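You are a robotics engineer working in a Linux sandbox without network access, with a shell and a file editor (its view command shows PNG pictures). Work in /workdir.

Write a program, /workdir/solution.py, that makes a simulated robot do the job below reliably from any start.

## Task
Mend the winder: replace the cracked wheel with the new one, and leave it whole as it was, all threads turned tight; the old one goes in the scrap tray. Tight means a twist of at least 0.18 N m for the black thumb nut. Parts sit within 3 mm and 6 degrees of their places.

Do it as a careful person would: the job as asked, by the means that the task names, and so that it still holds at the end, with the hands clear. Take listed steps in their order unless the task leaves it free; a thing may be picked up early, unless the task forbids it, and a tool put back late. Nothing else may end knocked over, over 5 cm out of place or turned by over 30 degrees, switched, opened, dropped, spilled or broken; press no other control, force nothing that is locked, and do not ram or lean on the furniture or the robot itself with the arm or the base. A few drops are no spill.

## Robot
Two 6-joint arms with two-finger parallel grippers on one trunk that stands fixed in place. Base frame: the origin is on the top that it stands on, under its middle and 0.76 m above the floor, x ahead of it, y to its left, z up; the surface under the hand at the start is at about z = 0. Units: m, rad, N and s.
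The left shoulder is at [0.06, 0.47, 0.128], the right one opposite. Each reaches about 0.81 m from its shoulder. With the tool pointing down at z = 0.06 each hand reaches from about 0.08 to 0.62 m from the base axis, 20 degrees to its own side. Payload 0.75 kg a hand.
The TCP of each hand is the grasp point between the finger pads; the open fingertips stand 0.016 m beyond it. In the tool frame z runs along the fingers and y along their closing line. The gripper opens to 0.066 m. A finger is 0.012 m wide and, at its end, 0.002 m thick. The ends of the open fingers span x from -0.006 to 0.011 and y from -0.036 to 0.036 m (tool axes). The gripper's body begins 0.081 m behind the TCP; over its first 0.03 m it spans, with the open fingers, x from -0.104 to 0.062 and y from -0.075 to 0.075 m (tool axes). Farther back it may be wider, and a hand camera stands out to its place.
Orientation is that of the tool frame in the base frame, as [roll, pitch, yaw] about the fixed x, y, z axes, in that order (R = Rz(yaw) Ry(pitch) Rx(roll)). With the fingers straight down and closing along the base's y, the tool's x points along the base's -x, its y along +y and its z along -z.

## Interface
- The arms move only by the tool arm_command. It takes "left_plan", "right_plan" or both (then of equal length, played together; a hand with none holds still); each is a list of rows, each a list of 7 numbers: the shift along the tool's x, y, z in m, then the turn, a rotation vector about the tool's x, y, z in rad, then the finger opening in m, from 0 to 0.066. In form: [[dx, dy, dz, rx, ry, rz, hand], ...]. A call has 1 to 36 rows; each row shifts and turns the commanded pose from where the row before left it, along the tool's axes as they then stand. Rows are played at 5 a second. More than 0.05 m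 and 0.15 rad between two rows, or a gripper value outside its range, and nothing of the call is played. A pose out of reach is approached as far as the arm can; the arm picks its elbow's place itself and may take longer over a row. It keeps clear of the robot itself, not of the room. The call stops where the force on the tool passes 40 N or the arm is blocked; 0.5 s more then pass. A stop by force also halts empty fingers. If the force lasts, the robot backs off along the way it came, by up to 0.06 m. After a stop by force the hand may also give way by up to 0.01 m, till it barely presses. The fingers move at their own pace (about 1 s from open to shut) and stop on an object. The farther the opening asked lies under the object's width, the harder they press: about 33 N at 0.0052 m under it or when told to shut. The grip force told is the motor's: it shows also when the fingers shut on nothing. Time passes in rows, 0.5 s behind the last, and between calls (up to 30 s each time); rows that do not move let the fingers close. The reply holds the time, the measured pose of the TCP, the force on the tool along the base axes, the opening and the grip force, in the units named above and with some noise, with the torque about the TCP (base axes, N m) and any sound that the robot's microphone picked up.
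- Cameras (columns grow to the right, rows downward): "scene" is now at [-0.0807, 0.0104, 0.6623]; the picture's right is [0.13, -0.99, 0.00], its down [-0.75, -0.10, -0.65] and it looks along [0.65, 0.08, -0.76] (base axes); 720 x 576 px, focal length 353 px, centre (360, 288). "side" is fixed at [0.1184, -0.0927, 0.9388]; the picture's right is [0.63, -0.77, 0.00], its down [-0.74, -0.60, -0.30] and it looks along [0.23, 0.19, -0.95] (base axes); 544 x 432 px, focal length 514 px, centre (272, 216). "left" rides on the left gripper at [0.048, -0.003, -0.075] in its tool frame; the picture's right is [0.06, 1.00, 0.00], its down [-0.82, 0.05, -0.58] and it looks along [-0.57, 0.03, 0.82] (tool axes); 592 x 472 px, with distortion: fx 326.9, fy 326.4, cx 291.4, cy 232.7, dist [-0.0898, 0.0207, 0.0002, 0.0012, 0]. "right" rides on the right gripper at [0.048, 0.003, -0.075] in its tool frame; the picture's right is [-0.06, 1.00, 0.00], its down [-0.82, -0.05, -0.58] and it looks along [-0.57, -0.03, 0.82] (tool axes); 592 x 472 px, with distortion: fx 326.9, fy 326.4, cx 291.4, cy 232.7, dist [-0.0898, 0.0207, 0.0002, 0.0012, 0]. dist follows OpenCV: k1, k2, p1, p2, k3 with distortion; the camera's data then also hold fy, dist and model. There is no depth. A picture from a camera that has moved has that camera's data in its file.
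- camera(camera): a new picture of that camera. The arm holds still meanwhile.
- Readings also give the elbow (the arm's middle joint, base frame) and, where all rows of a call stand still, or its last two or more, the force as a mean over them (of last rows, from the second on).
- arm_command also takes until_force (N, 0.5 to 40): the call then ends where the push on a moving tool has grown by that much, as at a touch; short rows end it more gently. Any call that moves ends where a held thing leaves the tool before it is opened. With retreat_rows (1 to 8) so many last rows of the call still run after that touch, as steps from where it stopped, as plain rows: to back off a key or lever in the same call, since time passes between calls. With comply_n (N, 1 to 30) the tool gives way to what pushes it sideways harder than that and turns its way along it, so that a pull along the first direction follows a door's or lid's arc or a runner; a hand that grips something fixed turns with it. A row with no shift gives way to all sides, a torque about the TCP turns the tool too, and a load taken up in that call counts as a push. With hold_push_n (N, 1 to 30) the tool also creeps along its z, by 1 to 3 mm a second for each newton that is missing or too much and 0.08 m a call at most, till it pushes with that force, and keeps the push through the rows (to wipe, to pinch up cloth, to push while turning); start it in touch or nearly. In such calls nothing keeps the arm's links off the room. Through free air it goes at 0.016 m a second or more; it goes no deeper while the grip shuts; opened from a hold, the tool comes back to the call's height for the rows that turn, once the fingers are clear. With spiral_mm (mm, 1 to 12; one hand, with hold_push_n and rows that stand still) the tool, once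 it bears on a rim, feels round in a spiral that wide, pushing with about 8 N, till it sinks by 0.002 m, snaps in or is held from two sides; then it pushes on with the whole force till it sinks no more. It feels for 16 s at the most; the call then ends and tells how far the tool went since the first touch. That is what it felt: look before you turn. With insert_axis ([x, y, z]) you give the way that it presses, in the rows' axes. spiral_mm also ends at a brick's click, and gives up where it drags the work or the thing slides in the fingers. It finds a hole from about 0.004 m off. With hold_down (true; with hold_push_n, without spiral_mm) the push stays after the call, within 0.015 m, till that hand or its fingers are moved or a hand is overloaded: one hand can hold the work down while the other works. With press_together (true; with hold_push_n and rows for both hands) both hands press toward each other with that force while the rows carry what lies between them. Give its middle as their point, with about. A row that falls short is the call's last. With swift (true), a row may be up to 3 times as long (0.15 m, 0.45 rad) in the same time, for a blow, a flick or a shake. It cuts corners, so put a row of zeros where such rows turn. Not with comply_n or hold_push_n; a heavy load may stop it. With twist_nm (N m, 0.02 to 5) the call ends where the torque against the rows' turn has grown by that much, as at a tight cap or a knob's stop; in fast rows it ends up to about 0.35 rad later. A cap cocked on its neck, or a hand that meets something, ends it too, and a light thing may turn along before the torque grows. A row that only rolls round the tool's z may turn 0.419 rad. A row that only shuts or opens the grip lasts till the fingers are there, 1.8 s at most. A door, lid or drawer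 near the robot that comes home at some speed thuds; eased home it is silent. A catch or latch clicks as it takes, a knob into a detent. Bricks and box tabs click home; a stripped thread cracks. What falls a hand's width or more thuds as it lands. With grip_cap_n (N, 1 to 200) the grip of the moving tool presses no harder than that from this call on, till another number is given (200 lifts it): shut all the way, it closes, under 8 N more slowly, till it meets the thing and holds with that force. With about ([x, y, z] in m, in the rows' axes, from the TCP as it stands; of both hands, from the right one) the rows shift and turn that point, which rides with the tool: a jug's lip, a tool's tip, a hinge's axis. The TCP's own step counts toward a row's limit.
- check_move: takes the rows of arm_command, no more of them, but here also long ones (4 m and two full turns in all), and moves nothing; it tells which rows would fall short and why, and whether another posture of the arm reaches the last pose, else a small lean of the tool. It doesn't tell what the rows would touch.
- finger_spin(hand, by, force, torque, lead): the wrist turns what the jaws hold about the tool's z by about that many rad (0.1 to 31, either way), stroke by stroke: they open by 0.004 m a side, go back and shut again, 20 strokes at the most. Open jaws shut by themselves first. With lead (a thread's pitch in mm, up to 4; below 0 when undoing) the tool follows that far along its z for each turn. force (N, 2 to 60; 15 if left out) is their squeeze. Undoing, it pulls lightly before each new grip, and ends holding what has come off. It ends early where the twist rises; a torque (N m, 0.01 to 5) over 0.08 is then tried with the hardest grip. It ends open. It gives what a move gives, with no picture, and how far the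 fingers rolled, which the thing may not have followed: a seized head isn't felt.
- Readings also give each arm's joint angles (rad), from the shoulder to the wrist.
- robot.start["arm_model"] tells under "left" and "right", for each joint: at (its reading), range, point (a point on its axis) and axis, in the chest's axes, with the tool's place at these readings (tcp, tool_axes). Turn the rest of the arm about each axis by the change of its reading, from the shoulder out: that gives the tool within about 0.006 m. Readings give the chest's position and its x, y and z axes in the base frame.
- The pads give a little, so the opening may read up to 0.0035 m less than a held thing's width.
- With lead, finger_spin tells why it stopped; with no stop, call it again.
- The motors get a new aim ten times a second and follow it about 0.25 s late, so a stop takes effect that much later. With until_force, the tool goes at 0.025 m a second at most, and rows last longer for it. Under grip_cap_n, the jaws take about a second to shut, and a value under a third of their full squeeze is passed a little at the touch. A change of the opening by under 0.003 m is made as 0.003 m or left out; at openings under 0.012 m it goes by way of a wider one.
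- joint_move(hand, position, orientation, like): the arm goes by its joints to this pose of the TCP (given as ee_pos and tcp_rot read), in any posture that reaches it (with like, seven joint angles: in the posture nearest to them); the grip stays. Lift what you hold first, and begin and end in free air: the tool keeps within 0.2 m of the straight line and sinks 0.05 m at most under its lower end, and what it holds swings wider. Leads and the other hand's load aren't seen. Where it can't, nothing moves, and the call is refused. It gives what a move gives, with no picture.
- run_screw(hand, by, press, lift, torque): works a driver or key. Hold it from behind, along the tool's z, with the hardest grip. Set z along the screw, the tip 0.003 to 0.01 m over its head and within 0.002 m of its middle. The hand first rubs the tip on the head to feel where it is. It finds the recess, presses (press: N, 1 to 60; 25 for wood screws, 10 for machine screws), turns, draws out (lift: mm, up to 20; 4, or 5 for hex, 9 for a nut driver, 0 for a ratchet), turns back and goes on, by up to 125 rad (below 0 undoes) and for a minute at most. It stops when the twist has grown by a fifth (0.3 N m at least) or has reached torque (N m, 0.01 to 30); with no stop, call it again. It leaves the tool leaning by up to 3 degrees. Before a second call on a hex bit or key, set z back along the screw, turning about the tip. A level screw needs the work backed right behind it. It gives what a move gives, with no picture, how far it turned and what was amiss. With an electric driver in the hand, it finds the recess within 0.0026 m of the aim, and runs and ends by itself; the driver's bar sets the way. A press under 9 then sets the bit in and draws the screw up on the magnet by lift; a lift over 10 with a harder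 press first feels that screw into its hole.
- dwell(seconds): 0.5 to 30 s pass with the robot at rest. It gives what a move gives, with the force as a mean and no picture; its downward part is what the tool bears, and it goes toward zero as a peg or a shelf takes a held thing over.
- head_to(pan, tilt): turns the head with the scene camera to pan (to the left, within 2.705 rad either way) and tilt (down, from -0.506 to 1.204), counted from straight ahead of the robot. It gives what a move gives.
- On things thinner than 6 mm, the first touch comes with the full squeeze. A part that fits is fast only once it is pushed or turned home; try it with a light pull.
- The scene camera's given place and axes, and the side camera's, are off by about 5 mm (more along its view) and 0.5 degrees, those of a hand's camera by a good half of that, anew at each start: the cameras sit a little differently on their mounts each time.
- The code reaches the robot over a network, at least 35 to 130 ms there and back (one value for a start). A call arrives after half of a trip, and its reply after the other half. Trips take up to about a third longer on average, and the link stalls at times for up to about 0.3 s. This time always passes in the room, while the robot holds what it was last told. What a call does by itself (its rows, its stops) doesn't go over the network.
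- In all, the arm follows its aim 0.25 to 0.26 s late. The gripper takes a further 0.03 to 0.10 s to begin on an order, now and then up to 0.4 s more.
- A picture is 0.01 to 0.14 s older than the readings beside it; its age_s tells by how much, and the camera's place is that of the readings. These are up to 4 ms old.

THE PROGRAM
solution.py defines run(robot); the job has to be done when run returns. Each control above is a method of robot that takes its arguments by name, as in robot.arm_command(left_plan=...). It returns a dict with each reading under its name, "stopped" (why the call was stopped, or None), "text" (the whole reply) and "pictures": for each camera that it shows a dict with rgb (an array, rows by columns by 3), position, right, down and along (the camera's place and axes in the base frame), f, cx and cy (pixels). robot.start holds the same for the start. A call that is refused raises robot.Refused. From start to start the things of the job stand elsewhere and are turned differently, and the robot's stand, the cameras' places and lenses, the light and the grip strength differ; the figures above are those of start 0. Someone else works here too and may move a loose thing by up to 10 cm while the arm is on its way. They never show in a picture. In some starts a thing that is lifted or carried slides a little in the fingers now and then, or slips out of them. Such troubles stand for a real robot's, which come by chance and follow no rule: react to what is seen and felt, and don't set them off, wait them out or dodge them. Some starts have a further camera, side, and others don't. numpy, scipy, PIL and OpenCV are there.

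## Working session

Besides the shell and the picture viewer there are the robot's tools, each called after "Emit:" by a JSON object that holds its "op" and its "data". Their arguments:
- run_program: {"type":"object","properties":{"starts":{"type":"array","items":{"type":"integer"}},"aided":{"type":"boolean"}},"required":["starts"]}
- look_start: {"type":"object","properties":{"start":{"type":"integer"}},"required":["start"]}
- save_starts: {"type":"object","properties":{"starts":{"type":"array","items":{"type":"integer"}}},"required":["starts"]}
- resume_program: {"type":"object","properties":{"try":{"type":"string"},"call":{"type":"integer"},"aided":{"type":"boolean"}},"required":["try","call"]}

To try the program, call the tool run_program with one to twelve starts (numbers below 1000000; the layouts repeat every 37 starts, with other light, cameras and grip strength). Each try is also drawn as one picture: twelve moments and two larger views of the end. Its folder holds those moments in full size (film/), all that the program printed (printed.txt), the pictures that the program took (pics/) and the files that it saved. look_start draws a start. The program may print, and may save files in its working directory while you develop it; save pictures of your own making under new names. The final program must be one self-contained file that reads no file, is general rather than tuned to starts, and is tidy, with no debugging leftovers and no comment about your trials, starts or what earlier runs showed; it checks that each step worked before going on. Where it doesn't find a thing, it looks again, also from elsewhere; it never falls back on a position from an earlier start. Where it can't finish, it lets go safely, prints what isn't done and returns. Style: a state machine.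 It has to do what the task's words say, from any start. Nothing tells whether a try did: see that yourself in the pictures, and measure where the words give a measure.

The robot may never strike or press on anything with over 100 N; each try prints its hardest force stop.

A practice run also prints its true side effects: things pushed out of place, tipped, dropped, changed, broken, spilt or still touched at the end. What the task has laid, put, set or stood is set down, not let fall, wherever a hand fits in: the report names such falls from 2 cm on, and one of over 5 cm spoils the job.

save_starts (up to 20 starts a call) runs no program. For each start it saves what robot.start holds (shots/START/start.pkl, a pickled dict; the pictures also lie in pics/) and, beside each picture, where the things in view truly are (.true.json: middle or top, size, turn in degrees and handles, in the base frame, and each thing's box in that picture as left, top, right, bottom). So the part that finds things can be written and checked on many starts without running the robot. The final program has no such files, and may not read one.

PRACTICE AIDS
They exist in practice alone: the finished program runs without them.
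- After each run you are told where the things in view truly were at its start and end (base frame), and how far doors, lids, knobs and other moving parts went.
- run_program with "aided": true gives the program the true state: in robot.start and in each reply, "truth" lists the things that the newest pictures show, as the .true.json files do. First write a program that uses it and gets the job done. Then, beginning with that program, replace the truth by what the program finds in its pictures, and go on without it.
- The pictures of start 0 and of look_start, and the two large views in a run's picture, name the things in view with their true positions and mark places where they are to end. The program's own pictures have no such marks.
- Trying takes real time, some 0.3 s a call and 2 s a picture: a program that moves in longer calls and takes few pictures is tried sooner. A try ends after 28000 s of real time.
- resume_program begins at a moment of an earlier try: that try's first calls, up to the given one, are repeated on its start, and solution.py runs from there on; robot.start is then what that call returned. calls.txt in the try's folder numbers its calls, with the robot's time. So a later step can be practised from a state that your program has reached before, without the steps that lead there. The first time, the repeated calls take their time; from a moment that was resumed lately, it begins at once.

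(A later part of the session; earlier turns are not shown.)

Emit:
{"op": "run_program", "data": {"starts": [100,101,102,103,104,105,106,107,108,109,110,111]}}

```text
start 100: the program ran to its end; ended at 876 s after 613 calls; force stops 0; side effects: none; picture: runs/025_start100/film.png
truly, at the start (base frame, m): crank wheel middle [0.315, 0.061, 0.047], turned -90.0 degrees; winder spindle middle [0.315, -0.033, 0.046], turned -90.0 degrees; teal bobbin middle [0.315, -0.033, 0.056], turned -90.0 degrees; teal cotton reel middle [0.315, -0.088, 0.046], turned -90.0 degrees; new wheel middle [0.295, -0.185, 0.022], turned -90.0 degrees; steel bridge middle [0.315, 0.0, 0.056], turned -90.0 degrees; black thumb nut middle [0.274, 0.0, 0.067], turned -90.0 degrees; black thumb nut middle [0.356, 0.0, 0.067], turned -90.0 degrees; cracked wheel middle [0.315, 0.0, 0.039], turned -90.0 degrees; scrap tray top [0.32, 0.195, 0.013], turned -90.0 degrees; scrap tray middle [0.32, 0.195, 0.02], turned -90.0 degrees; bobbin winder middle [0.315, 0.0, 0.042], turned -90.0 degrees; beige work board middle [0.34, 0.0, 0.012], turned -90.0 degrees; leaflet middle [0.603, -0.137, 0.133], turned -90.0 degrees; bottle cap middle [0.659, 0.355, 0.185], turned -78.0 degrees; crumpled tissue middle [0.618, 0.271, 0.008], its own corners [[0.61, 0.295, 0.0], [0.6, 0.259, 0.0], [0.626, 0.251, 0.0], [0.641, 0.287, 0.0]], 56% lying open
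truly, at the end (base frame, m): crank wheel middle [0.316, 0.061, 0.047], turned -91.0 degrees; winder spindle middle [0.314, -0.032, 0.046], turned -91.0 degrees; teal bobbin middle [0.314, -0.032, 0.056], turned -91.0 degrees; teal cotton reel middle [0.314, -0.088, 0.046], turned -91.0 degrees; new wheel middle [0.315, 0.0, 0.039], turned 67.0 degrees; steel bridge middle [0.315, 0.001, 0.056], turned -91.0 degrees; black thumb nut middle [0.274, 0.001, 0.067], turned -10.0 degrees; black thumb nut middle [0.356, 0.0, 0.067], turned 141.0 degrees; cracked wheel middle [0.319, 0.197, 0.026], turned 44.0 degrees; scrap tray top [0.321, 0.195, 0.013], turned -90.0 degrees; wrist strap middle [0.276, -0.43, 0.002]; charging cable plug middle [0.325, -0.448, 0.003], turned -54.0 degrees; scrap tray middle [0.321, 0.195, 0.02], turned -90.0 degrees; power bank middle [0.361, -0.515, 0.012], turned -101.0 degrees; handwritten list middle [0.394, 0.477, 0.0], its own corners [[0.267, 0.491, 0.0], [0.338, 0.362, 0.0], [0.522, 0.462, 0.0], [0.451, 0.592, 0.0]], 100% lying open; charging cable middle [0.465, -0.509, 0.014]
truly, parts that move: blue door tag turns from -35 (shut) to 35 (open) degrees: -0 at the start, -0 to -0 on the way, -0 at the end
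The far nut is tight, at about 0.31 N m.
The near nut is tight, at about 0.37 N m.
The winder is mended and the cracked wheel lies in the scrap tray.

start 101: the program ran to its end; ended at 949 s after 628 calls; force stops 0; side effects: none; picture: runs/025_start101/film.png
truly, at the start (base frame, m): crank wheel middle [0.315, 0.061, 0.047], turned -90.0 degrees; winder spindle middle [0.315, -0.033, 0.046], turned -90.0 degrees; teal bobbin middle [0.315, -0.033, 0.056], turned -90.0 degrees; teal cotton reel middle [0.315, -0.088, 0.046], turned -90.0 degrees; new wheel middle [0.295, -0.185, 0.022], turned -90.0 degrees; steel bridge middle [0.315, 0.0, 0.056], turned -90.0 degrees; black thumb nut middle [0.274, 0.0, 0.067], turned -90.0 degrees; black thumb nut middle [0.356, 0.0, 0.067], turned -90.0 degrees; cracked wheel middle [0.315, 0.0, 0.039], turned -90.0 degrees; scrap tray top [0.32, 0.195, 0.013], turned -90.0 degrees; scrap tray middle [0.32, 0.195, 0.02], turned -90.0 degrees; bobbin winder middle [0.315, 0.0, 0.042], turned -90.0 degrees; sewing thread middle [0.263, -0.217, 0.0]; beige work board middle [0.34, 0.0, 0.012], turned -90.0 degrees; leaflet middle [0.672, -0.076, 0.133], turned -88.0 degrees; wrist strap middle [0.276, -0.43, 0.002]
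truly, at the end (base frame, m): crank wheel middle [0.315, 0.061, 0.047], turned -90.0 degrees; winder spindle middle [0.315, -0.032, 0.046], turned -90.0 degrees; teal bobbin middle [0.315, -0.032, 0.056], turned -90.0 degrees; teal cotton reel middle [0.315, -0.088, 0.046], turned -90.0 degrees; new wheel middle [0.315, 0.0, 0.039], turned 67.0 degrees; steel bridge middle [0.315, 0.001, 0.056], turned -90.0 degrees; black thumb nut middle [0.274, 0.0, 0.067], turned 66.0 degrees; black thumb nut middle [0.356, 0.0, 0.067], turned -178.0 degrees; cracked wheel middle [0.312, 0.198, 0.026], turned 45.0 degrees; scrap tray top [0.32, 0.195, 0.013], turned -90.0 degrees; wrist strap middle [0.276, -0.43, 0.002]; charging cable plug middle [0.325, -0.448, 0.003], turned -54.0 degrees; sewing thread middle [0.263, -0.217, 0.0]; scrap tray middle [0.32, 0.195, 0.02], turned -90.0 degrees; power bank middle [0.361, -0.515, 0.012], turned -101.0 degrees; handwritten list middle [0.394, 0.477, 0.0], its own corners [[0.267, 0.491, 0.0], [0.338, 0.362, 0.0], [0.522, 0.462, 0.0], [0.451, 0.592, 0.0]], 100% lying open
truly, parts that move: blue door tag turns from -35 (shut) to 35 (open) degrees: -0 at the start, -0 to -0 on the way, -0 at the end
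The far nut is tight, at about 0.36 N m.
The near nut is tight, at about 0.35 N m.
The winder is mended and the cracked wheel lies in the scrap tray.

start 102: the program ran to its end; ended at 859 s after 605 calls; force stops 0; side effects: none; picture: runs/025_start102/film.png
truly, at the start (base frame, m): crank wheel middle [0.315, 0.061, 0.047], turned -90.0 degrees; winder spindle middle [0.315, -0.033, 0.046], turned -90.0 degrees; teal bobbin middle [0.315, -0.033, 0.056], turned -90.0 degrees; teal cotton reel middle [0.315, -0.088, 0.046], turned -90.0 degrees; new wheel middle [0.295, -0.185, 0.022], turned -90.0 degrees; steel bridge middle [0.315, 0.0, 0.056], turned -90.0 degrees; black thumb nut middle [0.274, 0.0, 0.067], turned -90.0 degrees; black thumb nut middle [0.356, 0.0, 0.067], turned -90.0 degrees; cracked wheel middle [0.315, 0.0, 0.039], turned -90.0 degrees; scrap tray top [0.32, 0.195, 0.013], turned -90.0 degrees; scrap tray middle [0.32, 0.195, 0.02], turned -90.0 degrees; bobbin winder middle [0.315, 0.0, 0.042], turned -90.0 degrees; beige work board middle [0.34, 0.0, 0.012], turned -90.0 degrees; wrist strap middle [0.276, -0.43, 0.002]; leaflet middle [0.628, -0.028, 0.133], turned -93.0 degrees; charging cable plug middle [0.325, -0.448, 0.003], turned -54.0 degrees
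truly, at the end (base frame, m): crank wheel middle [0.316, 0.059, 0.047], turned -90.0 degrees; winder spindle middle [0.315, -0.034, 0.046], turned -90.0 degrees; teal bobbin middle [0.315, -0.034, 0.056], turned -90.0 degrees; teal cotton reel middle [0.315, -0.089, 0.046], turned -90.0 degrees; new wheel middle [0.315, -0.002, 0.039], turned 67.0 degrees; steel bridge middle [0.315, -0.001, 0.056], turned -90.0 degrees; black thumb nut middle [0.274, -0.001, 0.067], turned 1.0 degrees; black thumb nut middle [0.356, -0.002, 0.067], turned -153.0 degrees; cracked wheel middle [0.32, 0.196, 0.026], turned 45.0 degrees; scrap tray top [0.321, 0.194, 0.013], turned -90.0 degrees; wrist strap middle [0.276, -0.43, 0.002]; charging cable plug middle [0.325, -0.448, 0.003], turned -54.0 degrees; scrap tray middle [0.321, 0.194, 0.02], turned -90.0 degrees; power bank middle [0.361, -0.515, 0.012], turned -101.0 degrees; handwritten list middle [0.394, 0.477, 0.0], its own corners [[0.267, 0.491, 0.0], [0.338, 0.362, 0.0], [0.522, 0.462, 0.0], [0.451, 0.592, 0.0]], 100% lying open; charging cable middle [0.465, -0.509, 0.014]
The far nut is tight, at about 0.28 N m.
The near nut is tight, at about 0.35 N m.
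The winder is mended and the cracked wheel lies in the scrap tray.

start 103: the program ran to its end; ended at 1096 s after 710 calls; force stops 0; side effects: none; picture: runs/025_start103/film.png
truly, at the start (base frame, m): crank wheel middle [0.315, 0.061, 0.047], turned -90.0 degrees; winder spindle middle [0.315, -0.033, 0.046], turned -90.0 degrees; teal bobbin middle [0.315, -0.033, 0.056], turned -90.0 degrees; teal cotton reel middle [0.315, -0.088, 0.046], turned -90.0 degrees; new wheel middle [0.295, -0.185, 0.022], turned -90.0 degrees; steel bridge middle [0.315, 0.0, 0.056], turned -90.0 degrees; black thumb nut middle [0.274, 0.0, 0.067], turned -90.0 degrees; black thumb nut middle [0.356, 0.0, 0.067], turned -90.0 degrees; cracked wheel middle [0.315, 0.0, 0.039], turned -90.0 degrees; scrap tray top [0.32, 0.195, 0.013], turned -90.0 degrees; scrap tray middle [0.32, 0.195, 0.02], turned -90.0 degrees; bobbin winder middle [0.315, 0.0, 0.042], turned -90.0 degrees; beige work board middle [0.34, 0.0, 0.012], turned -90.0 degrees; leaflet middle [0.615, -0.111, 0.133], turned -99.0 degrees; crumpled tissue middle [0.618, 0.271, 0.008], its own corners [[0.61, 0.295, 0.0], [0.6, 0.259, 0.0], [0.626, 0.251, 0.0], [0.641, 0.287, 0.0]], 56% lying open; handwritten list middle [0.394, 0.477, 0.0], its own corners [[0.267, 0.491, 0.0], [0.338, 0.362, 0.0], [0.522, 0.462, 0.0], [0.451, 0.592, 0.0]], 100% lying open
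truly, at the end (base frame, m): crank wheel middle [0.316, 0.061, 0.047], turned -90.0 degrees; winder spindle middle [0.315, -0.032, 0.046], turned -90.0 degrees; teal bobbin middle [0.315, -0.032, 0.056], turned -90.0 degrees; teal cotton reel middle [0.314, -0.088, 0.046], turned -90.0 degrees; new wheel middle [0.315, 0.0, 0.039], turned 67.0 degrees; steel bridge middle [0.315, 0.001, 0.056], turned 89.0 degrees; black thumb nut middle [0.274, 0.001, 0.067], turned 44.0 degrees; black thumb nut middle [0.356, 0.0, 0.067], turned -137.0 degrees; cracked wheel middle [0.316, 0.195, 0.026], turned 45.0 degrees; scrap tray top [0.318, 0.195, 0.013], turned -90.0 degrees; wrist strap middle [0.276, -0.43, 0.002]; charging cable plug middle [0.325, -0.448, 0.003], turned -54.0 degrees; scrap tray middle [0.318, 0.195, 0.02], turned -90.0 degrees; power bank middle [0.361, -0.515, 0.012], turned -101.0 degrees; handwritten list middle [0.394, 0.477, 0.0], its own corners [[0.267, 0.491, 0.0], [0.338, 0.362, 0.0], [0.522, 0.462, 0.0], [0.451, 0.592, 0.0]], 100% lying open; charging cable middle [0.465, -0.509, 0.014]
truly, parts that move: blue door tag turns from -35 (shut) to 35 (open) degrees: -0 at the start, -0 to -0 on the way, -0 at the end
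Setback in fit_bridge: the right arm was stopped: stopped in row 9 (right hand): the held thing left the tool; the commanded pose is now the measured one.
The far nut is tight, at about 0.30 N m.
The near nut is tight, at about 0.30 N m.
The winder is mended and the cracked wheel lies in the scrap tray.

start 104: the program ran to its end; ended at 901 s after 623 calls; force stops 0; side effects: none; picture: runs/025_start104/film.png
truly, at the start (base frame, m): crank wheel middle [0.315, 0.061, 0.047], turned -90.0 degrees; winder spindle middle [0.315, -0.033, 0.046], turned -90.0 degrees; teal bobbin middle [0.315, -0.033, 0.056], turned -90.0 degrees; teal cotton reel middle [0.315, -0.088, 0.046], turned -90.0 degrees; new wheel middle [0.295, -0.185, 0.022], turned -90.0 degrees; steel bridge middle [0.315, 0.0, 0.056], turned -90.0 degrees; black thumb nut middle [0.274, 0.0, 0.067], turned -90.0 degrees; black thumb nut middle [0.356, 0.0, 0.067], turned -90.0 degrees; cracked wheel middle [0.315, 0.0, 0.039], turned -90.0 degrees; scrap tray top [0.32, 0.195, 0.013], turned -90.0 degrees; sewing thread middle [0.263, -0.217, 0.0]; bobbin winder middle [0.315, 0.0, 0.042], turned -90.0 degrees; beige work board middle [0.34, 0.0, 0.012], turned -90.0 degrees; scrap tray middle [0.32, 0.195, 0.02], turned -90.0 degrees; leaflet middle [0.614, -0.043, 0.133], turned -85.0 degrees; wrist strap middle [0.276, -0.43, 0.002]
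truly, at the end (base frame, m): crank wheel middle [0.315, 0.062, 0.047], turned -90.0 degrees; winder spindle middle [0.315, -0.032, 0.046], turned -90.0 degrees; teal bobbin middle [0.315, -0.031, 0.056], turned -90.0 degrees; teal cotton reel middle [0.315, -0.087, 0.046], turned -90.0 degrees; new wheel middle [0.315, 0.001, 0.039], turned 67.0 degrees; steel bridge middle [0.315, 0.002, 0.056], turned -90.0 degrees; black thumb nut middle [0.274, 0.001, 0.067], turned 22.0 degrees; black thumb nut middle [0.356, 0.001, 0.067], turned -106.0 degrees; cracked wheel middle [0.317, 0.196, 0.026], turned 47.0 degrees; scrap tray top [0.32, 0.195, 0.013], turned -90.0 degrees; wrist strap middle [0.276, -0.43, 0.002]; charging cable plug middle [0.325, -0.448, 0.003], turned -54.0 degrees; sewing thread middle [0.263, -0.217, 0.0]; scrap tray middle [0.32, 0.195, 0.02], turned -90.0 degrees; power bank middle [0.361, -0.515, 0.012], turned -101.0 degrees; handwritten list middle [0.394, 0.477, 0.0], its own corners [[0.267, 0.491, 0.0], [0.338, 0.362, 0.0], [0.522, 0.462, 0.0], [0.451, 0.592, 0.0]], 100% lying open
truly, parts that move: blue door tag turns from -35 (shut) to 35 (open) degrees: -0 at the start, -0 to -0 on the way, -0 at the end
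The far nut is tight, at about 0.29 N m.
The near nut is tight, at about 0.36 N m.
The winder is mended and the cracked wheel lies in the scrap tray.

start 105: the program ran to its end; ended at 913 s after 606 calls; force stops 0; side effects: none; picture: runs/025_start105/film.png
truly, at the start (base frame, m): crank wheel middle [0.315, 0.061, 0.047], turned -90.0 degrees; winder spindle middle [0.315, -0.033, 0.046], turned -90.0 degrees; teal bobbin middle [0.315, -0.033, 0.056], turned -90.0 degrees; teal cotton reel middle [0.315, -0.088, 0.046], turned -90.0 degrees; new wheel middle [0.295, -0.185, 0.022], turned -90.0 degrees; steel bridge middle [0.315, 0.0, 0.056], turned -90.0 degrees; black thumb nut middle [0.274, 0.0, 0.067], turned -90.0 degrees; black thumb nut middle [0.356, 0.0, 0.067], turned -90.0 degrees; cracked wheel middle [0.315, 0.0, 0.039], turned -90.0 degrees; scrap tray top [0.32, 0.195, 0.013], turned -90.0 degrees; bobbin winder middle [0.315, 0.0, 0.042], turned -90.0 degrees; beige work board middle [0.34, 0.0, 0.012], turned -90.0 degrees; scrap tray middle [0.32, 0.195, 0.02], turned -90.0 degrees; leaflet middle [0.632, -0.074, 0.133], turned -100.0 degrees; wrist strap middle [0.276, -0.43, 0.002]; charging cable plug middle [0.325, -0.448, 0.003], turned -54.0 degrees
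truly, at the end (base frame, m): crank wheel middle [0.316, 0.059, 0.047], turned -90.0 degrees; winder spindle middle [0.316, -0.034, 0.046], turned -90.0 degrees; teal bobbin middle [0.316, -0.034, 0.056], turned -90.0 degrees; teal cotton reel middle [0.315, -0.089, 0.046], turned -90.0 degrees; new wheel middle [0.316, -0.002, 0.039], turned 68.0 degrees; steel bridge middle [0.315, -0.001, 0.056], turned -90.0 degrees; black thumb nut middle [0.275, -0.001, 0.067], turned 68.0 degrees; black thumb nut middle [0.357, -0.001, 0.067], turned 179.0 degrees; cracked wheel middle [0.313, 0.196, 0.026], turned 45.0 degrees; scrap tray top [0.32, 0.194, 0.013], turned -90.0 degrees; wrist strap middle [0.276, -0.43, 0.002]; charging cable plug middle [0.325, -0.448, 0.003], turned -54.0 degrees; scrap tray middle [0.32, 0.194, 0.02], turned -90.0 degrees; power bank middle [0.361, -0.515, 0.012], turned -101.0 degrees; handwritten list middle [0.394, 0.477, 0.0], its own corners [[0.267, 0.491, 0.0], [0.338, 0.362, 0.0], [0.522, 0.462, 0.0], [0.451, 0.592, 0.0]], 100% lying open; charging cable middle [0.465, -0.509, 0.014]
truly, parts that move: blue door tag turns from -35 (shut) to 35 (open) degrees: -0 at the start, -0 to -0 on the way, -0 at the end
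The far nut is tight, at about 0.33 N m.
The near nut is tight, at about 0.32 N m.
The winder is mended and the cracked wheel lies in the scrap tray.

start 106: the program ran to its end; ended at 955 s after 648 calls; force stops 0; side effects: none; picture: runs/025_start106/film.png
truly, at the start (base frame, m): crank wheel middle [0.315, 0.061, 0.047], turned -90.0 degrees; winder spindle middle [0.315, -0.033, 0.046], turned -90.0 degrees; teal bobbin middle [0.315, -0.033, 0.056], turned -90.0 degrees; teal cotton reel middle [0.315, -0.088, 0.046], turned -90.0 degrees; new wheel middle [0.295, -0.185, 0.022], turned -90.0 degrees; steel bridge middle [0.315, 0.0, 0.056], turned -90.0 degrees; black thumb nut middle [0.274, 0.0, 0.067], turned -90.0 degrees; black thumb nut middle [0.356, 0.0, 0.067], turned -90.0 degrees; cracked wheel middle [0.315, 0.0, 0.039], turned -90.0 degrees; scrap tray top [0.32, 0.195, 0.013], turned -90.0 degrees; scrap tray middle [0.32, 0.195, 0.02], turned -90.0 degrees; sewing thread middle [0.263, -0.217, 0.0]; bobbin winder middle [0.315, 0.0, 0.042], turned -90.0 degrees; beige work board middle [0.34, 0.0, 0.012], turned -90.0 degrees; bottle cap middle [0.659, 0.355, 0.185], turned -78.0 degrees; crumpled tissue middle [0.618, 0.271, 0.008], its own corners [[0.61, 0.295, 0.0], [0.6, 0.259, 0.0], [0.625, 0.251, 0.0], [0.641, 0.287, 0.0]], 56% lying open
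truly, at the end (base frame, m): crank wheel middle [0.314, 0.063, 0.047], turned -90.0 degrees; winder spindle middle [0.314, -0.031, 0.046], turned -90.0 degrees; teal bobbin middle [0.314, -0.031, 0.056], turned -90.0 degrees; teal cotton reel middle [0.313, -0.086, 0.046], turned -90.0 degrees; new wheel middle [0.314, 0.002, 0.039], turned 67.0 degrees; steel bridge middle [0.314, 0.003, 0.056], turned -90.0 degrees; black thumb nut middle [0.273, 0.002, 0.067], turned 61.0 degrees; black thumb nut middle [0.355, 0.002, 0.067], turned -150.0 degrees; cracked wheel middle [0.316, 0.2, 0.026], turned 45.0 degrees; scrap tray top [0.32, 0.195, 0.013], turned -90.0 degrees; wrist strap middle [0.276, -0.43, 0.002]; charging cable plug middle [0.325, -0.448, 0.003], turned -54.0 degrees; sewing thread middle [0.263, -0.217, 0.0]; power bank middle [0.361, -0.515, 0.012], turned -101.0 degrees; scrap tray middle [0.32, 0.195, 0.02], turned -90.0 degrees; handwritten list middle [0.394, 0.477, 0.0], its own corners [[0.267, 0.492, 0.0], [0.338, 0.362, 0.0], [0.522, 0.463, 0.0], [0.451, 0.592, 0.0]], 100% lying open
The far nut is tight, at about 0.34 N m.
The near nut is tight, at about 0.35 N m.
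The winder is mended and the cracked wheel lies in the scrap tray.

start 107: the program ran to its end; ended at 1039 s after 673 calls; force stops 0; side effects: none; picture: runs/025_start107/film.png
truly, at the start (base frame, m): crank wheel middle [0.315, 0.061, 0.047], turned -90.0 degrees; winder spindle middle [0.315, -0.033, 0.046], turned -90.0 degrees; teal bobbin middle [0.315, -0.033, 0.056], turned -90.0 degrees; teal cotton reel middle [0.315, -0.088, 0.046], turned -90.0 degrees; new wheel middle [0.295, -0.185, 0.022], turned -90.0 degrees; steel bridge middle [0.315, 0.0, 0.056], turned -90.0 degrees; black thumb nut middle [0.274, 0.0, 0.067], turned -90.0 degrees; black thumb nut middle [0.356, 0.0, 0.067], turned -90.0 degrees; cracked wheel middle [0.315, 0.0, 0.039], turned -90.0 degrees; scrap tray top [0.32, 0.195, 0.013], turned -90.0 degrees; scrap tray middle [0.32, 0.195, 0.02], turned -90.0 degrees; bobbin winder middle [0.315, 0.0, 0.042], turned -90.0 degrees; beige work board middle [0.34, 0.0, 0.012], turned -90.0 degrees; leaflet middle [0.627, -0.073, 0.133], turned -88.0 degrees; wrist strap middle [0.276, -0.43, 0.002]; charging cable plug middle [0.325, -0.448, 0.003], turned -54.0 degrees
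truly, at the end (base frame, m): crank wheel middle [0.314, 0.063, 0.047], turned -90.0 degrees; winder spindle middle [0.314, -0.031, 0.046], turned -90.0 degrees; teal bobbin middle [0.314, -0.031, 0.056], turned -90.0 degrees; teal cotton reel middle [0.314, -0.086, 0.046], turned -90.0 degrees; new wheel middle [0.314, 0.001, 0.039], turned 68.0 degrees; steel bridge middle [0.315, 0.002, 0.056], turned -90.0 degrees; black thumb nut middle [0.273, 0.002, 0.067], turned 49.0 degrees; black thumb nut middle [0.355, 0.002, 0.067], turned 107.0 degrees; cracked wheel middle [0.316, 0.196, 0.026], turned 45.0 degrees; scrap tray top [0.32, 0.195, 0.013], turned -90.0 degrees; wrist strap middle [0.276, -0.43, 0.002]; charging cable plug middle [0.325, -0.448, 0.003], turned -54.0 degrees; scrap tray middle [0.32, 0.195, 0.02], turned -90.0 degrees; power bank middle [0.361, -0.515, 0.012], turned -101.0 degrees; handwritten list middle [0.394, 0.477, 0.0], its own corners [[0.267, 0.491, 0.0], [0.338, 0.362, 0.0], [0.522, 0.462, 0.0], [0.451, 0.592, 0.0]], 100% lying open; charging cable middle [0.465, -0.509, 0.014]
truly, parts that move: blue door tag turns from -35 (shut) to 35 (open) degrees: -0 at the start, -0 to -0 on the way, -0 at the end
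Setback in undo_nuts: the left arm was stopped: stopped in row 9 (left hand): the held thing left the tool; the commanded pose is now the measured one.
The far nut is tight, at about 0.36 N m.
The near nut is tight, at about 0.39 N m.
The winder is mended and the cracked wheel lies in the scrap tray.

start 108: the program ran to its end; ended at 889 s after 589 calls; force stops 0; side effects: none; picture: runs/025_start108/film.png
truly, at the start (base frame, m): crank wheel middle [0.265, 0.111, 0.047], turned -90.0 degrees; winder spindle middle [0.265, 0.017, 0.046], turned -90.0 degrees; teal bobbin middle [0.265, 0.017, 0.056], turned -90.0 degrees; teal cotton reel middle [0.265, -0.038, 0.046], turned -90.0 degrees; new wheel middle [0.245, -0.135, 0.022], turned -90.0 degrees; steel bridge middle [0.265, 0.05, 0.056], turned -90.0 degrees; black thumb nut middle [0.224, 0.05, 0.067], turned -90.0 degrees; black thumb nut middle [0.306, 0.05, 0.067], turned -90.0 degrees; cracked wheel middle [0.265, 0.05, 0.039], turned -90.0 degrees; scrap tray top [0.27, 0.245, 0.013], turned -90.0 degrees; scrap tray middle [0.27, 0.245, 0.02], turned -90.0 degrees; bobbin winder middle [0.265, 0.05, 0.042], turned -90.0 degrees; beige work board middle [0.29, 0.05, 0.012], turned -90.0 degrees; bottle cap middle [0.609, 0.405, 0.185], turned -78.0 degrees; leaflet middle [0.581, -0.004, 0.133], turned -93.0 degrees; crumpled tissue middle [0.568, 0.321, 0.008], its own corners [[0.56, 0.345, 0.0], [0.55, 0.309, 0.0], [0.576, 0.301, 0.0], [0.591, 0.337, 0.0]], 56% lying open
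truly, at the end (base frame, m): crank wheel middle [0.265, 0.11, 0.047], turned -90.0 degrees; winder spindle middle [0.265, 0.016, 0.046], turned -90.0 degrees; teal bobbin middle [0.265, 0.016, 0.056], turned -90.0 degrees; teal cotton reel middle [0.265, -0.039, 0.046], turned -90.0 degrees; new wheel middle [0.265, 0.049, 0.039], turned 69.0 degrees; steel bridge middle [0.266, 0.049, 0.056], turned -90.0 degrees; black thumb nut middle [0.224, 0.049, 0.067], turned 92.0 degrees; black thumb nut middle [0.306, 0.049, 0.067], turned -129.0 degrees; cracked wheel middle [0.267, 0.247, 0.026], turned 45.0 degrees; scrap tray top [0.27, 0.244, 0.013], turned -90.0 degrees; wrist strap middle [0.226, -0.38, 0.002]; charging cable plug middle [0.275, -0.398, 0.003], turned -54.0 degrees; scrap tray middle [0.27, 0.244, 0.02], turned -90.0 degrees; power bank middle [0.311, -0.465, 0.012], turned -101.0 degrees; charging cable middle [0.415, -0.459, 0.014]; handwritten list middle [0.344, 0.527, 0.0], its own corners [[0.217, 0.541, 0.0], [0.288, 0.412, 0.0], [0.472, 0.512, 0.0], [0.401, 0.642, 0.0]], 100% lying open
The far nut is tight, at about 0.29 N m.
The near nut is tight, at about 0.34 N m.
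The winder is mended and the cracked wheel lies in the scrap tray.

start 109: the program ran to its end; ended at 886 s after 623 calls; force stops 0; side effects: none; picture: runs/025_start109/film.png
truly, at the start (base frame, m): crank wheel middle [0.315, 0.061, 0.047], turned -90.0 degrees; winder spindle middle [0.315, -0.033, 0.046], turned -90.0 degrees; teal bobbin middle [0.315, -0.033, 0.056], turned -90.0 degrees; teal cotton reel middle [0.315, -0.088, 0.046], turned -90.0 degrees; new wheel middle [0.295, -0.185, 0.022], turned -90.0 degrees; steel bridge middle [0.315, 0.0, 0.056], turned -90.0 degrees; black thumb nut middle [0.274, 0.0, 0.067], turned -90.0 degrees; black thumb nut middle [0.356, 0.0, 0.067], turned -90.0 degrees; cracked wheel middle [0.315, 0.0, 0.039], turned -90.0 degrees; scrap tray top [0.32, 0.195, 0.013], turned -90.0 degrees; scrap tray middle [0.32, 0.195, 0.02], turned -90.0 degrees; bobbin winder middle [0.315, 0.0, 0.042], turned -90.0 degrees; beige work board middle [0.34, 0.0, 0.012], turned -90.0 degrees; leaflet middle [0.647, -0.105, 0.133], turned -90.0 degrees; crumpled tissue middle [0.618, 0.271, 0.008], its own corners [[0.61, 0.295, 0.0], [0.6, 0.259, 0.0], [0.626, 0.251, 0.0], [0.641, 0.287, 0.0]], 56% lying open; handwritten list middle [0.394, 0.477, 0.0], its own corners [[0.267, 0.491, 0.0], [0.338, 0.362, 0.0], [0.522, 0.462, 0.0], [0.451, 0.592, 0.0]], 100% lying open
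truly, at the end (base frame, m): crank wheel middle [0.315, 0.06, 0.047], turned -90.0 degrees; winder spindle middle [0.315, -0.034, 0.046], turned -90.0 degrees; teal bobbin middle [0.315, -0.034, 0.056], turned -90.0 degrees; teal cotton reel middle [0.315, -0.089, 0.046], turned -90.0 degrees; new wheel middle [0.316, -0.001, 0.039], turned 67.0 degrees; steel bridge middle [0.316, 0.0, 0.056], turned -90.0 degrees; black thumb nut middle [0.274, -0.001, 0.067], turned 55.0 degrees; black thumb nut middle [0.356, -0.001, 0.067], turned -133.0 degrees; cracked wheel middle [0.317, 0.198, 0.026], turned 46.0 degrees; scrap tray top [0.32, 0.194, 0.013], turned -90.0 degrees; wrist strap middle [0.276, -0.43, 0.002]; charging cable plug middle [0.325, -0.448, 0.003], turned -54.0 degrees; scrap tray middle [0.32, 0.194, 0.02], turned -90.0 degrees; power bank middle [0.361, -0.515, 0.012], turned -101.0 degrees; handwritten list middle [0.394, 0.477, 0.0], its own corners [[0.267, 0.491, 0.0], [0.338, 0.362, 0.0], [0.522, 0.462, 0.0], [0.451, 0.592, 0.0]], 100% lying open; charging cable middle [0.465, -0.509, 0.014]
truly, parts that move: blue door tag turns from -35 (shut) to 35 (open) degrees: -0 at the start, -0 to -0 on the way, -0 at the end
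The far nut is tight, at about 0.32 N m.
The near nut is tight, at about 0.28 N m.
The winder is mended and the cracked wheel lies in the scrap tray.

start 110: the program ran to its end; ended at 974 s after 647 calls; force stops 0; side effects: none; picture: runs/025_start110/film.png
truly, at the start (base frame, m): crank wheel middle [0.265, 0.111, 0.047], turned -90.0 degrees; winder spindle middle [0.265, 0.017, 0.046], turned -90.0 degrees; teal bobbin middle [0.265, 0.017, 0.056], turned -90.0 degrees; teal cotton reel middle [0.265, -0.038, 0.046], turned -90.0 degrees; new wheel middle [0.245, -0.135, 0.022], turned -90.0 degrees; steel bridge middle [0.265, 0.05, 0.056], turned -90.0 degrees; black thumb nut middle [0.224, 0.05, 0.067], turned -90.0 degrees; black thumb nut middle [0.306, 0.05, 0.067], turned -90.0 degrees; cracked wheel middle [0.265, 0.05, 0.039], turned -90.0 degrees; scrap tray top [0.27, 0.245, 0.013], turned -90.0 degrees; bobbin winder middle [0.265, 0.05, 0.042], turned -90.0 degrees; scrap tray middle [0.27, 0.245, 0.02], turned -90.0 degrees; beige work board middle [0.29, 0.05, 0.012], turned -90.0 degrees; bottle cap middle [0.609, 0.405, 0.185], turned -78.0 degrees; crumpled tissue middle [0.568, 0.321, 0.008], its own corners [[0.56, 0.345, 0.0], [0.55, 0.309, 0.0], [0.576, 0.301, 0.0], [0.591, 0.337, 0.0]], 56% lying open; water bottle middle [0.609, 0.405, 0.094], turned -78.0 degrees
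truly, at the end (base frame, m): crank wheel middle [0.265, 0.113, 0.047], turned -90.0 degrees; winder spindle middle [0.264, 0.019, 0.046], turned -90.0 degrees; teal bobbin middle [0.264, 0.019, 0.056], turned -90.0 degrees; teal cotton reel middle [0.264, -0.036, 0.046], turned -90.0 degrees; new wheel middle [0.265, 0.052, 0.039], turned 68.0 degrees; steel bridge middle [0.264, 0.052, 0.056], turned -91.0 degrees; black thumb nut middle [0.223, 0.052, 0.067], turned 25.0 degrees; black thumb nut middle [0.305, 0.051, 0.067], turned -131.0 degrees; cracked wheel middle [0.265, 0.246, 0.026], turned 44.0 degrees; scrap tray top [0.271, 0.245, 0.013], turned -90.0 degrees; wrist strap middle [0.226, -0.38, 0.002]; charging cable plug middle [0.275, -0.398, 0.003], turned -54.0 degrees; scrap tray middle [0.271, 0.245, 0.02], turned -90.0 degrees; power bank middle [0.311, -0.465, 0.012], turned -101.0 degrees; handwritten list middle [0.344, 0.527, 0.0], its own corners [[0.217, 0.541, 0.0], [0.288, 0.412, 0.0], [0.472, 0.512, 0.0], [0.401, 0.642, 0.0]], 100% lying open; charging cable middle [0.415, -0.459, 0.014]
Setback in lift_bridge: the left arm was stopped: stopped in row 8 (left hand): the held thing left the tool; the commanded pose is now the measured one.
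The far nut is tight, at about 0.27 N m.
The near nut is tight, at about 0.28 N m.
The winder is mended and the cracked wheel lies in the scrap tray.

start 111: the program ran to its end; ended at 923 s after 622 calls; force stops 0; side effects: none; picture: runs/025_start111/film.png
truly, at the start (base frame, m): crank wheel middle [0.315, 0.061, 0.047], turned -90.0 degrees; winder spindle middle [0.315, -0.033, 0.046], turned -90.0 degrees; teal bobbin middle [0.315, -0.033, 0.056], turned -90.0 degrees; teal cotton reel middle [0.315, -0.088, 0.046], turned -90.0 degrees; new wheel middle [0.295, -0.185, 0.022], turned -90.0 degrees; steel bridge middle [0.315, 0.0, 0.056], turned -90.0 degrees; black thumb nut middle [0.274, 0.0, 0.067], turned -90.0 degrees; black thumb nut middle [0.356, 0.0, 0.067], turned -90.0 degrees; cracked wheel middle [0.315, 0.0, 0.039], turned -90.0 degrees; scrap tray top [0.32, 0.195, 0.013], turned -90.0 degrees; scrap tray middle [0.32, 0.195, 0.02], turned -90.0 degrees; bobbin winder middle [0.315, 0.0, 0.042], turned -90.0 degrees; beige work board middle [0.34, 0.0, 0.012], turned -90.0 degrees; leaflet middle [0.63, -0.071, 0.133], turned -103.0 degrees; wrist strap middle [0.276, -0.43, 0.002]; charging cable plug middle [0.325, -0.448, 0.003], turned -54.0 degrees
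truly, at the end (base frame, m): crank wheel middle [0.315, 0.061, 0.047], turned -90.0 degrees; winder spindle middle [0.315, -0.033, 0.046], turned -90.0 degrees; teal bobbin middle [0.315, -0.033, 0.056], turned -90.0 degrees; teal cotton reel middle [0.315, -0.088, 0.046], turned -90.0 degrees; new wheel middle [0.315, 0.0, 0.039], turned 67.0 degrees; steel bridge middle [0.316, -0.001, 0.056], turned -90.0 degrees; black thumb nut middle [0.274, 0.0, 0.067], turned 91.0 degrees; black thumb nut middle [0.356, 0.0, 0.067], turned -153.0 degrees; cracked wheel middle [0.316, 0.195, 0.026], turned 45.0 degrees; scrap tray top [0.32, 0.195, 0.013], turned -90.0 degrees; wrist strap middle [0.276, -0.43, 0.002]; charging cable plug middle [0.325, -0.448, 0.003], turned -54.0 degrees; scrap tray middle [0.32, 0.195, 0.02], turned -90.0 degrees; power bank middle [0.361, -0.515, 0.012], turned -101.0 degrees; handwritten list middle [0.394, 0.477, 0.0], its own corners [[0.267, 0.491, 0.0], [0.338, 0.362, 0.0], [0.522, 0.462, 0.0], [0.451, 0.592, 0.0]], 100% lying open; charging cable middle [0.465, -0.509, 0.014]
The far nut is tight, at about 0.31 N m.
The near nut is tight, at about 0.28 N m.
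The winder is mended and the cracked wheel lies in the scrap tray.
```

```bash
cd /workdir; cp -r src dev/src_v5; python3 dev/odd.py 025 | cut -c1-190
```

```text
## 025_start100 winder shares [0.5  0.79 0.91] counts [  6. 228.]
 191   363  sight: new wheel 0.95/143 [ -13.2 -185.5    9.4]/-1.57 from [ -20. -186.    9.]/-1.57
## 025_start101 winder shares [0.33 0.7  0.88] counts [  4. 190.]
 182   364 sight: scrap tray 0.94/161 [  8.3 192.9  11.2]/-0.00 from [  2. 196.   9.]/-0.00
## 025_start102 winder shares [0.54 0.78 0.92] counts [  7. 224.]
## 025_start103 winder shares [0.69 0.72 0.92] counts [  8.  208.5]
 224   424  !! arm_command stopped in row 9 (right hand): the held thing left the tool; the commanded pose is now the measured one ['stopped in row 9 (right hand): the held thing left the to
 224   424  TROUBLE in carry_off the right arm was stopped: stopped in row 9 (right hand): the held thing left the tool; the commanded pose is now the measured one
 243   467  locate: bridge round [-85.6  28.3] -> [-85.3  27.5   9.5]/1.56 :: 983 [-85.3  27.5   9.5]/1.56 | 980 [-85.3  27.5   9.5]/1.56 | 980 [-85.3  27.5   9.5]/1.56 | 976 [-85.4  27.5   
 243   467  best_reach: left 420 options, least 1.13 -> 2.96 [-85.2  30.5  27.1]/1.56/t180 28.60 18.60
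 243   467  best_reach: right 420 options, least 1.13 -> 2.96 [-85.2  30.5  27.1]/1.56/t180 28.60 18.60
 254   508   best_reach: left 300 options, least 0.00 -> 0.67 [ 84.  200.6  27.2]/-1.57/t180 28.60 [ 84.  204.    9.4]/-1.57
 270   544  locate: bridge round [ 80.  205.1] -> [ 82.9 203.7   9.4]/1.57 :: 924 [ 82.9 203.7   9.4]/1.57 | 924 [ 82.9 203.7   9.4]/-1.57 | 665 [ 82.6 203.8  10.1]/1.57/t3 | 645 [ 82.6 203.
## 025_start104 winder shares [0.54 0.72 0.92] counts [ 18.  191.5]
## 025_start105 winder shares [0.69 0.78 0.92] counts [ 26.  204.5]
## 025_start106 winder shares [0.2  0.67 0.89] counts [  3. 203.]
 132   259  line_up: 9 calls miss [ 0.3 -0.7] h 0.3
 224   438  sight: new wheel 0.97/145 [ -13.8 -186.8    9.5]/-1.57 from [ -22. -184.    9.]/-1.57
## 025_start107 winder shares [0.5  0.7  0.92] counts [  5.  225.5]
  45    93  !! arm_command stopped in row 9 (left hand): the held thing left the tool; the commanded pose is now the measured one ['stopped in row 9 (left hand): the held thing left the tool
  45    93  TROUBLE in unscrew the left arm was stopped: stopped in row 9 (left hand): the held thing left the tool; the commanded pose is now the measured one
  64   135  locate: far nut round [41.  0.] -> [41.5  0.  60.3]/-0.00 :: 166 [41.5  0.  60.3]/-0.00 | 166 [41.5  0.  60.3]/-0.00 | 166 [41.5  0.  60.3]/-0.00 | 166 [41.5  0.  60.3]/-0.00
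 117   255   look 0.84/66 0.84/67 0.98/160 jump [ 0.  -1.   0.3] tip [40.   0.  89.4] yaw 1.75 tilt 0.8 gap 25.5 held [-0.9  0.3 -6.9] [-0.8 -0.3 -0. ]
 121   269  look 0.77/63 0.78/64 0.55/41 jump [-1.2  1.9 -0.4] tip [ 85.8 118.6  17.2] yaw 3.14 tilt 0.7 gap 25.5 held [-0.9  0.2 -7. ] [-0.8 -0.3 -0. ]
## 025_start108 winder shares [0.5  0.71 0.9 ] counts [  7. 218.]
## 025_start109 winder shares [0.07 0.75 0.94] counts [  1.  222.5]
 229   426  sight: bridge 0.26/74 [143.  193.2   7.8]/-1.55 from [141.2 193.6   7.6]/-1.56
 281   512  line_up: 14 calls miss [-0.5  1.5] h 11.0
## 025_start110 winder shares [0.53 0.69 0.88] counts [  6. 212.]
 147   298  !! arm_command stopped in row 8 (left hand): the held thing left the tool; the commanded pose is now the measured one ['stopped in row 8 (left hand): the held thing left the tool
 147   298  TROUBLE in carry_off the left arm was stopped: stopped in row 8 (left hand): the held thing left the tool; the commanded pose is now the measured one
 166   337  locate: bridge round [-1.5 -0.4] -> [ 0.3 -0.5 52.1]/-0.00 :: 234 [ 0.3 -0.5 52.1]/-0.00 | 233 [ 0.3 -0.5 52.1]/-0.00 | 221 [ 0.3 -0.4 52.3]/-0.00 | 196 [ 7.2  0.2 52. ]/-0.00/t1
 180   381  look 0.52/142 0.53/143 0.73/30 jump [ 0.8 -1.4  0.4] tip [102.6 118.6  21.9] yaw -1.58 tilt 1.0 gap 19.1 held [ 0.2 -0.  -2.2] [-0.1  1.  -0. ]
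 492   815  line_up: 14 calls miss [0.2 2.1] h -1.3
## 025_start111 winder shares [0.29 0.68 0.92] counts [  5. 204.]
```

```bash
cd /workdir/runs; awk '$1>=20 && $1<=125' 025_start107/trace.txt | cut -c1-170 | grep -v "sink:\|close:" | head -70; echo; awk '$1>=222 && $1<=236' 025_start109/trace.txt | cut -c1-170
```

```text
  20    43 unscrew left far nut
  23    47  look 0.91/218 jump [-0.4  0.2  0.2] tip [41.4 -0.8 66.6] yaw 2.47 tilt 0.5 gap 42.2
  23    47  line_up: 0 calls miss [-0.3  0.7] h 0.6
  28    58  look 0.97/252 jump [-0.2  0.1 -0.2] tip [42.  -1.7 71.5] yaw 2.47 tilt 1.0 gap 41.8
  34    71  line_up: 6 calls miss [0.3 0.1] h 2.9
  40    83  look 0.92/224 jump [-0.4  0.3  0.3] tip [41.4 -0.  69.3] yaw 2.47 tilt 0.5 gap 41.8
  40    83  line_up: 0 calls miss [-0.2 -0.3] h 3.3
  45    93  !! arm_command stopped in row 9 (left hand): the held thing left the tool; the commanded pose is now the measured one ['stopped in row 9 (left hand): the held
  45    93  TROUBLE in unscrew the left arm was stopped: stopped in row 9 (left hand): the held thing left the tool; the commanded pose is now the measured one
  45    93 ===== recover
  46    94 ===== survey
  46    94 rest left
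  48   102 rest right
  50   103 overview: 0.90/172 [309.4  -2.3  -0.8]/-0.00
  50   103 ===== search
  50   103 hunt far nut
  50   103  candidates: far nut ['[84.  0.  9.]/-0.00', '[-8.  0.  9.]/-0.00']
  50   103  calibrate right
  52   110   look 0.80/299 0.80/299 0.80/298 0.80/299 jump [-3.9 -2.2  3.3] tip [-13.7 -21.6 152.5] yaw -0.01 tilt 2.7 gap 65.9
  54   115   look 0.91/226 0.91/226 0.91/226 0.44/114 jump [ 1.3  0.1 -0.2] tip [ -3.6  -6.5 123.5] yaw 1.51 tilt 0.9 gap 65.9
  56   120   look 0.92/360 0.92/360 0.92/360 0.92/360 jump [-0.9 -0.1 -1.4] tip [ -0.4  -0.9 105.4] yaw 0.00 tilt 0.3 gap 65.9
  56   120   sight_fingers: right True 1.00/84 1.00/84 1.00/84 1.00/84 [-1.4 -0.2 -2.9]
  58   123  look 0.90/204 jump [ 0.  -0.8  0.2] tip [ 30.2 -16.8 125. ] yaw -1.10 tilt 0.5 gap 65.9
  60   127  look 0.92/326 jump [-0.2 -0.1 -0.6] tip [ 29.  -17.4 118.8] yaw 0.30 tilt 0.4 gap 65.9
  62   131  look 0.92/218 jump [-0.2 -0.1  0. ] tip [ 29.9 -17.4 122.8] yaw 1.70 tilt 0.1 gap 65.9
  64   135  look 0.99/303 jump [-0.  -0.1  0.3] tip [ 28.8 -17.2 123.2] yaw 3.10 tilt 0.3 gap 65.9
  64   135  locate: far nut round [41.  0.] -> [41.5  0.  60.3]/-0.00 :: 166 [41.5  0.  60.3]/-0.00 | 166 [41.5  0.  60.3]/-0.00 | 166 [41.5  0.  60.3]/-0.00 | 166 [41.5 
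  64   135 ===== tidy
  64   135 ===== undo_nuts
  64   135 rest right
  65   154 calibrate left
  67   159  look 0.78/255 0.78/255 0.78/255 0.46/130 jump [-9.6 -7.9  0.8] tip [-28.2  10.1 140.4] yaw -0.01 tilt 1.8 gap 65.9
  69   164  look 0.99/295 0.99/295 0.99/295 0.99/295 jump [-0.5 -0.1  0.6] tip [ -9.7   9.7 122.3] yaw -1.50 tilt 0.5 gap 65.9
  71   168  look 0.91/337 0.91/337 0.91/337 0.91/337 jump [-0.1  0.2 -0.5] tip [ -0.9  -0.9 107.6] yaw -0.00 tilt 0.3 gap 65.9
  71   168 approach left far nut
  73   170  look 0.93/333 jump [-0.7  0.  -0.2] tip [38.3  0.6 85.8] yaw -0.00 tilt 0.3 gap 35.9
  75   172  look 0.93/312 jump [ 0.1 -0.   0. ] tip [39.6  0.2 80.5] yaw -0.00 tilt 0.2 gap 35.9
  79   180  line_up: 4 calls miss [0.3 0.4] h 14.3
  80   180  look 0.94/312 jump [-0.3  0.1 -0.1] tip [41.2 -1.5 79. ] yaw -0.00 tilt 0.5 gap 35.9
  81   182 unscrew left far nut
  84   187  look 0.92/219 jump [-0.   0.5  0.4] tip [41.1 -0.9 67.2] yaw 2.47 tilt 0.5 gap 42.2
  84   187  line_up: 0 calls miss [-0.   0.8] h 1.2
  89   197  look 0.95/247 jump [-0.   0.2  0.1] tip [41.8 -2.  70.5] yaw 2.47 tilt 0.1 gap 42.2
  92   204  line_up: 3 calls miss [0.2 1.2] h -0.8
  97   215  look 0.92/225 jump [ 0.1 -0.3  0.2] tip [41.4 -0.4 68.7] yaw 2.47 tilt 0.6 gap 41.4
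  97   215  line_up: 0 calls miss [-0.2  0.2] h 2.6
 103   228  look 0.94/233 jump [ 0.1 -0.5  0.1] tip [41.1  0.2 69.6] yaw 2.46 tilt 0.5 gap 41.8
 103   228  line_up: 0 calls miss [ 0.  -0.4] h 2.6
 109   240  look 0.98/264 jump [-0.1 -0.6 -0. ] tip [40.4  1.7 73.2] yaw 2.46 tilt 0.6 gap 41.8
 110   243  line_up: 1 calls miss [ 0.8 -0.7] h 5.7
 115   253  carry_off left far nut
 117   255   look 0.84/66 0.84/67 0.98/160 jump [ 0.  -1.   0.3] tip [40.   0.  89.4] yaw 1.75 tilt 0.8 gap 25.5 held [-0.9  0.3 -6.9] [-0.8 -0.3 -0. ]
 117   255 free_places: 21 [ 88. 118.   9.]/-0.00
 119   266 set_down far nut [ 88. 118.   9.]/3.14
 121   269  look 0.77/63 0.78/64 0.55/41 jump [-1.2  1.9 -0.4] tip [ 85.8 118.6  17.2] yaw 3.14 tilt 0.7 gap 25.5 held [-0.9  0.2 -7. ] [-0.8 -0.3 -0. ]
 122   271  let_go far nut

 223   413   look 0.97/217 jump [ 0.1  0.1 -0.6] tip [ 0.8  0.4 79.1] yaw 1.18 tilt 1.3 gap 27.7
 223   413   sight: new wheel 0.96/143 [ 0.7  0.  24.5]/-1.57 from [ 0.  0. 26.]/-1.57
 223   413 ===== fit_bridge
 223   413 rest right
 225   420 approach left bridge True
 227   424  look 0.00/0 jump [0. 0. 0.] tip [140.7 192.3  80.3] yaw -1.56 tilt 1.1 gap 27.7
 227   424  sight: bridge 0.81/171 [141.2 193.6   7.6]/-1.56 from [141.4 193.8   8.1]/-1.56
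 227   424  candidates: bridge ['[141.4 193.8   9. ]/-1.56', '[141.4 253.8   9. ]/-1.56']
 229   426  look 0.00/0 jump [0. 0. 0.] tip [141.2 191.4  24.3] yaw -1.56 tilt 0.2 gap 27.7
 229   426  sight: bridge 0.26/74 [143.  193.2   7.8]/-1.55 from [141.2 193.6   7.6]/-1.56
 229   426  candidates: bridge ['[129.2 165.6   9. ]/-1.56', '[129.2 225.6   9. ]/-1.56']
 229   426  sight: bridge 0.82/186 [129.1 165.7   7.8]/-1.54 from [129.2 165.6   9. ]/-1.56
 229   426  sight: bridge 0.44/97 [127.7 221.7   9. ]/-1.55 from [129.2 225.6   9. ]/-1.56
 232   432  look 0.58/15 jump [0. 0. 0.] tip [129.  163.6  89.3] yaw -1.54 tilt 0.2 gap 27.7
 232   432  sight: bridge 0.84/170 [130.1 165.9   7.3]/-1.54 from [129.1 165.7   7.8]/-1.54
 232   432  candidates: bridge ['[131.1 165.7   9. ]/-1.54', '[125.1 223.7   9. ]/-1.45', '[ 81.1 131.7   9. ]/-2.06']
 234   435  look 0.00/0 jump [0. 0. 0.] tip [128.  165.1  25.8] yaw -1.54 tilt 0.3 gap 27.7
 234   435  sight: bridge 0.93/262 [130.1 165.2   7.3]/-1.54 from [130.1 165.9   7.3]/-1.54
 235   436  line_up: 1 calls miss [0.2 0.7] h 14.4
 236   436  look 0.00/0 jump [0. 0. 0.] tip [132.5 160.4  23.1] yaw -1.54 tilt 1.7 gap 27.7
 236   436  sight: bridge 0.92/249 [129.9 166.    8.2]/-1.54 from [130.1 165.2   7.3]/-1.54
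```

```bash
cd /workdir; cat dev/calls.py; python3 dev/calls.py 025_start107 20 47 2>&1 | cut -c1-200 | head -40
```

```text
import pickle,sys,numpy as np
st,log,cp=pickle.load(open(sys.argv[1]+'/log.pkl','rb'))
a,b=int(sys.argv[2]),int(sys.argv[3]); off=int(sys.argv[4]) if len(sys.argv)>4 else 0
for i in range(a-1-off,min(b-off,len(log))):
    n,k,r=log[i]
    if n=='camera': continue
    if isinstance(r,str): print(i+1+off,n,'REFUSED',r); continue
    side='left' if 'left_plan' in k or k.get('camera')=='left' or k.get('hand')=='left' else 'right'
    rows=np.array(k.get(side+'_plan',np.zeros((0,7))))
    o={x:v for x,v in k.items() if 'plan' not in x}
    print(i+1+off,f"{r['t']:.0f}",n[:6],side[0],len(rows),f"rz {rows[:,5].sum():.2f} op {rows[-1,6]*1000:.0f}" if len(rows) else '',o,'| pos',np.round(np.array(r[side+'_ee_pos'])*1000,1),'gap',round(r[side+'_finger_gap']*1000,1),'F',r[side+'_finger_force'],'M',r[side+'_ft_torque'][2],'roll',r[side+'_joint angles'][6],r['stopped'] or '')
Traceback (most recent call last):
  File "/workdir/dev/calls.py", line 2, in <module>
    st,log,cp=pickle.load(open(sys.argv[1]+'/log.pkl','rb'))
                          ~~~~^^^^^^^^^^^^^^^^^^^^^^^^^^^^^
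FileNotFoundError: [Errno 2] No such file or directory: '025_start107/log.pkl'
```

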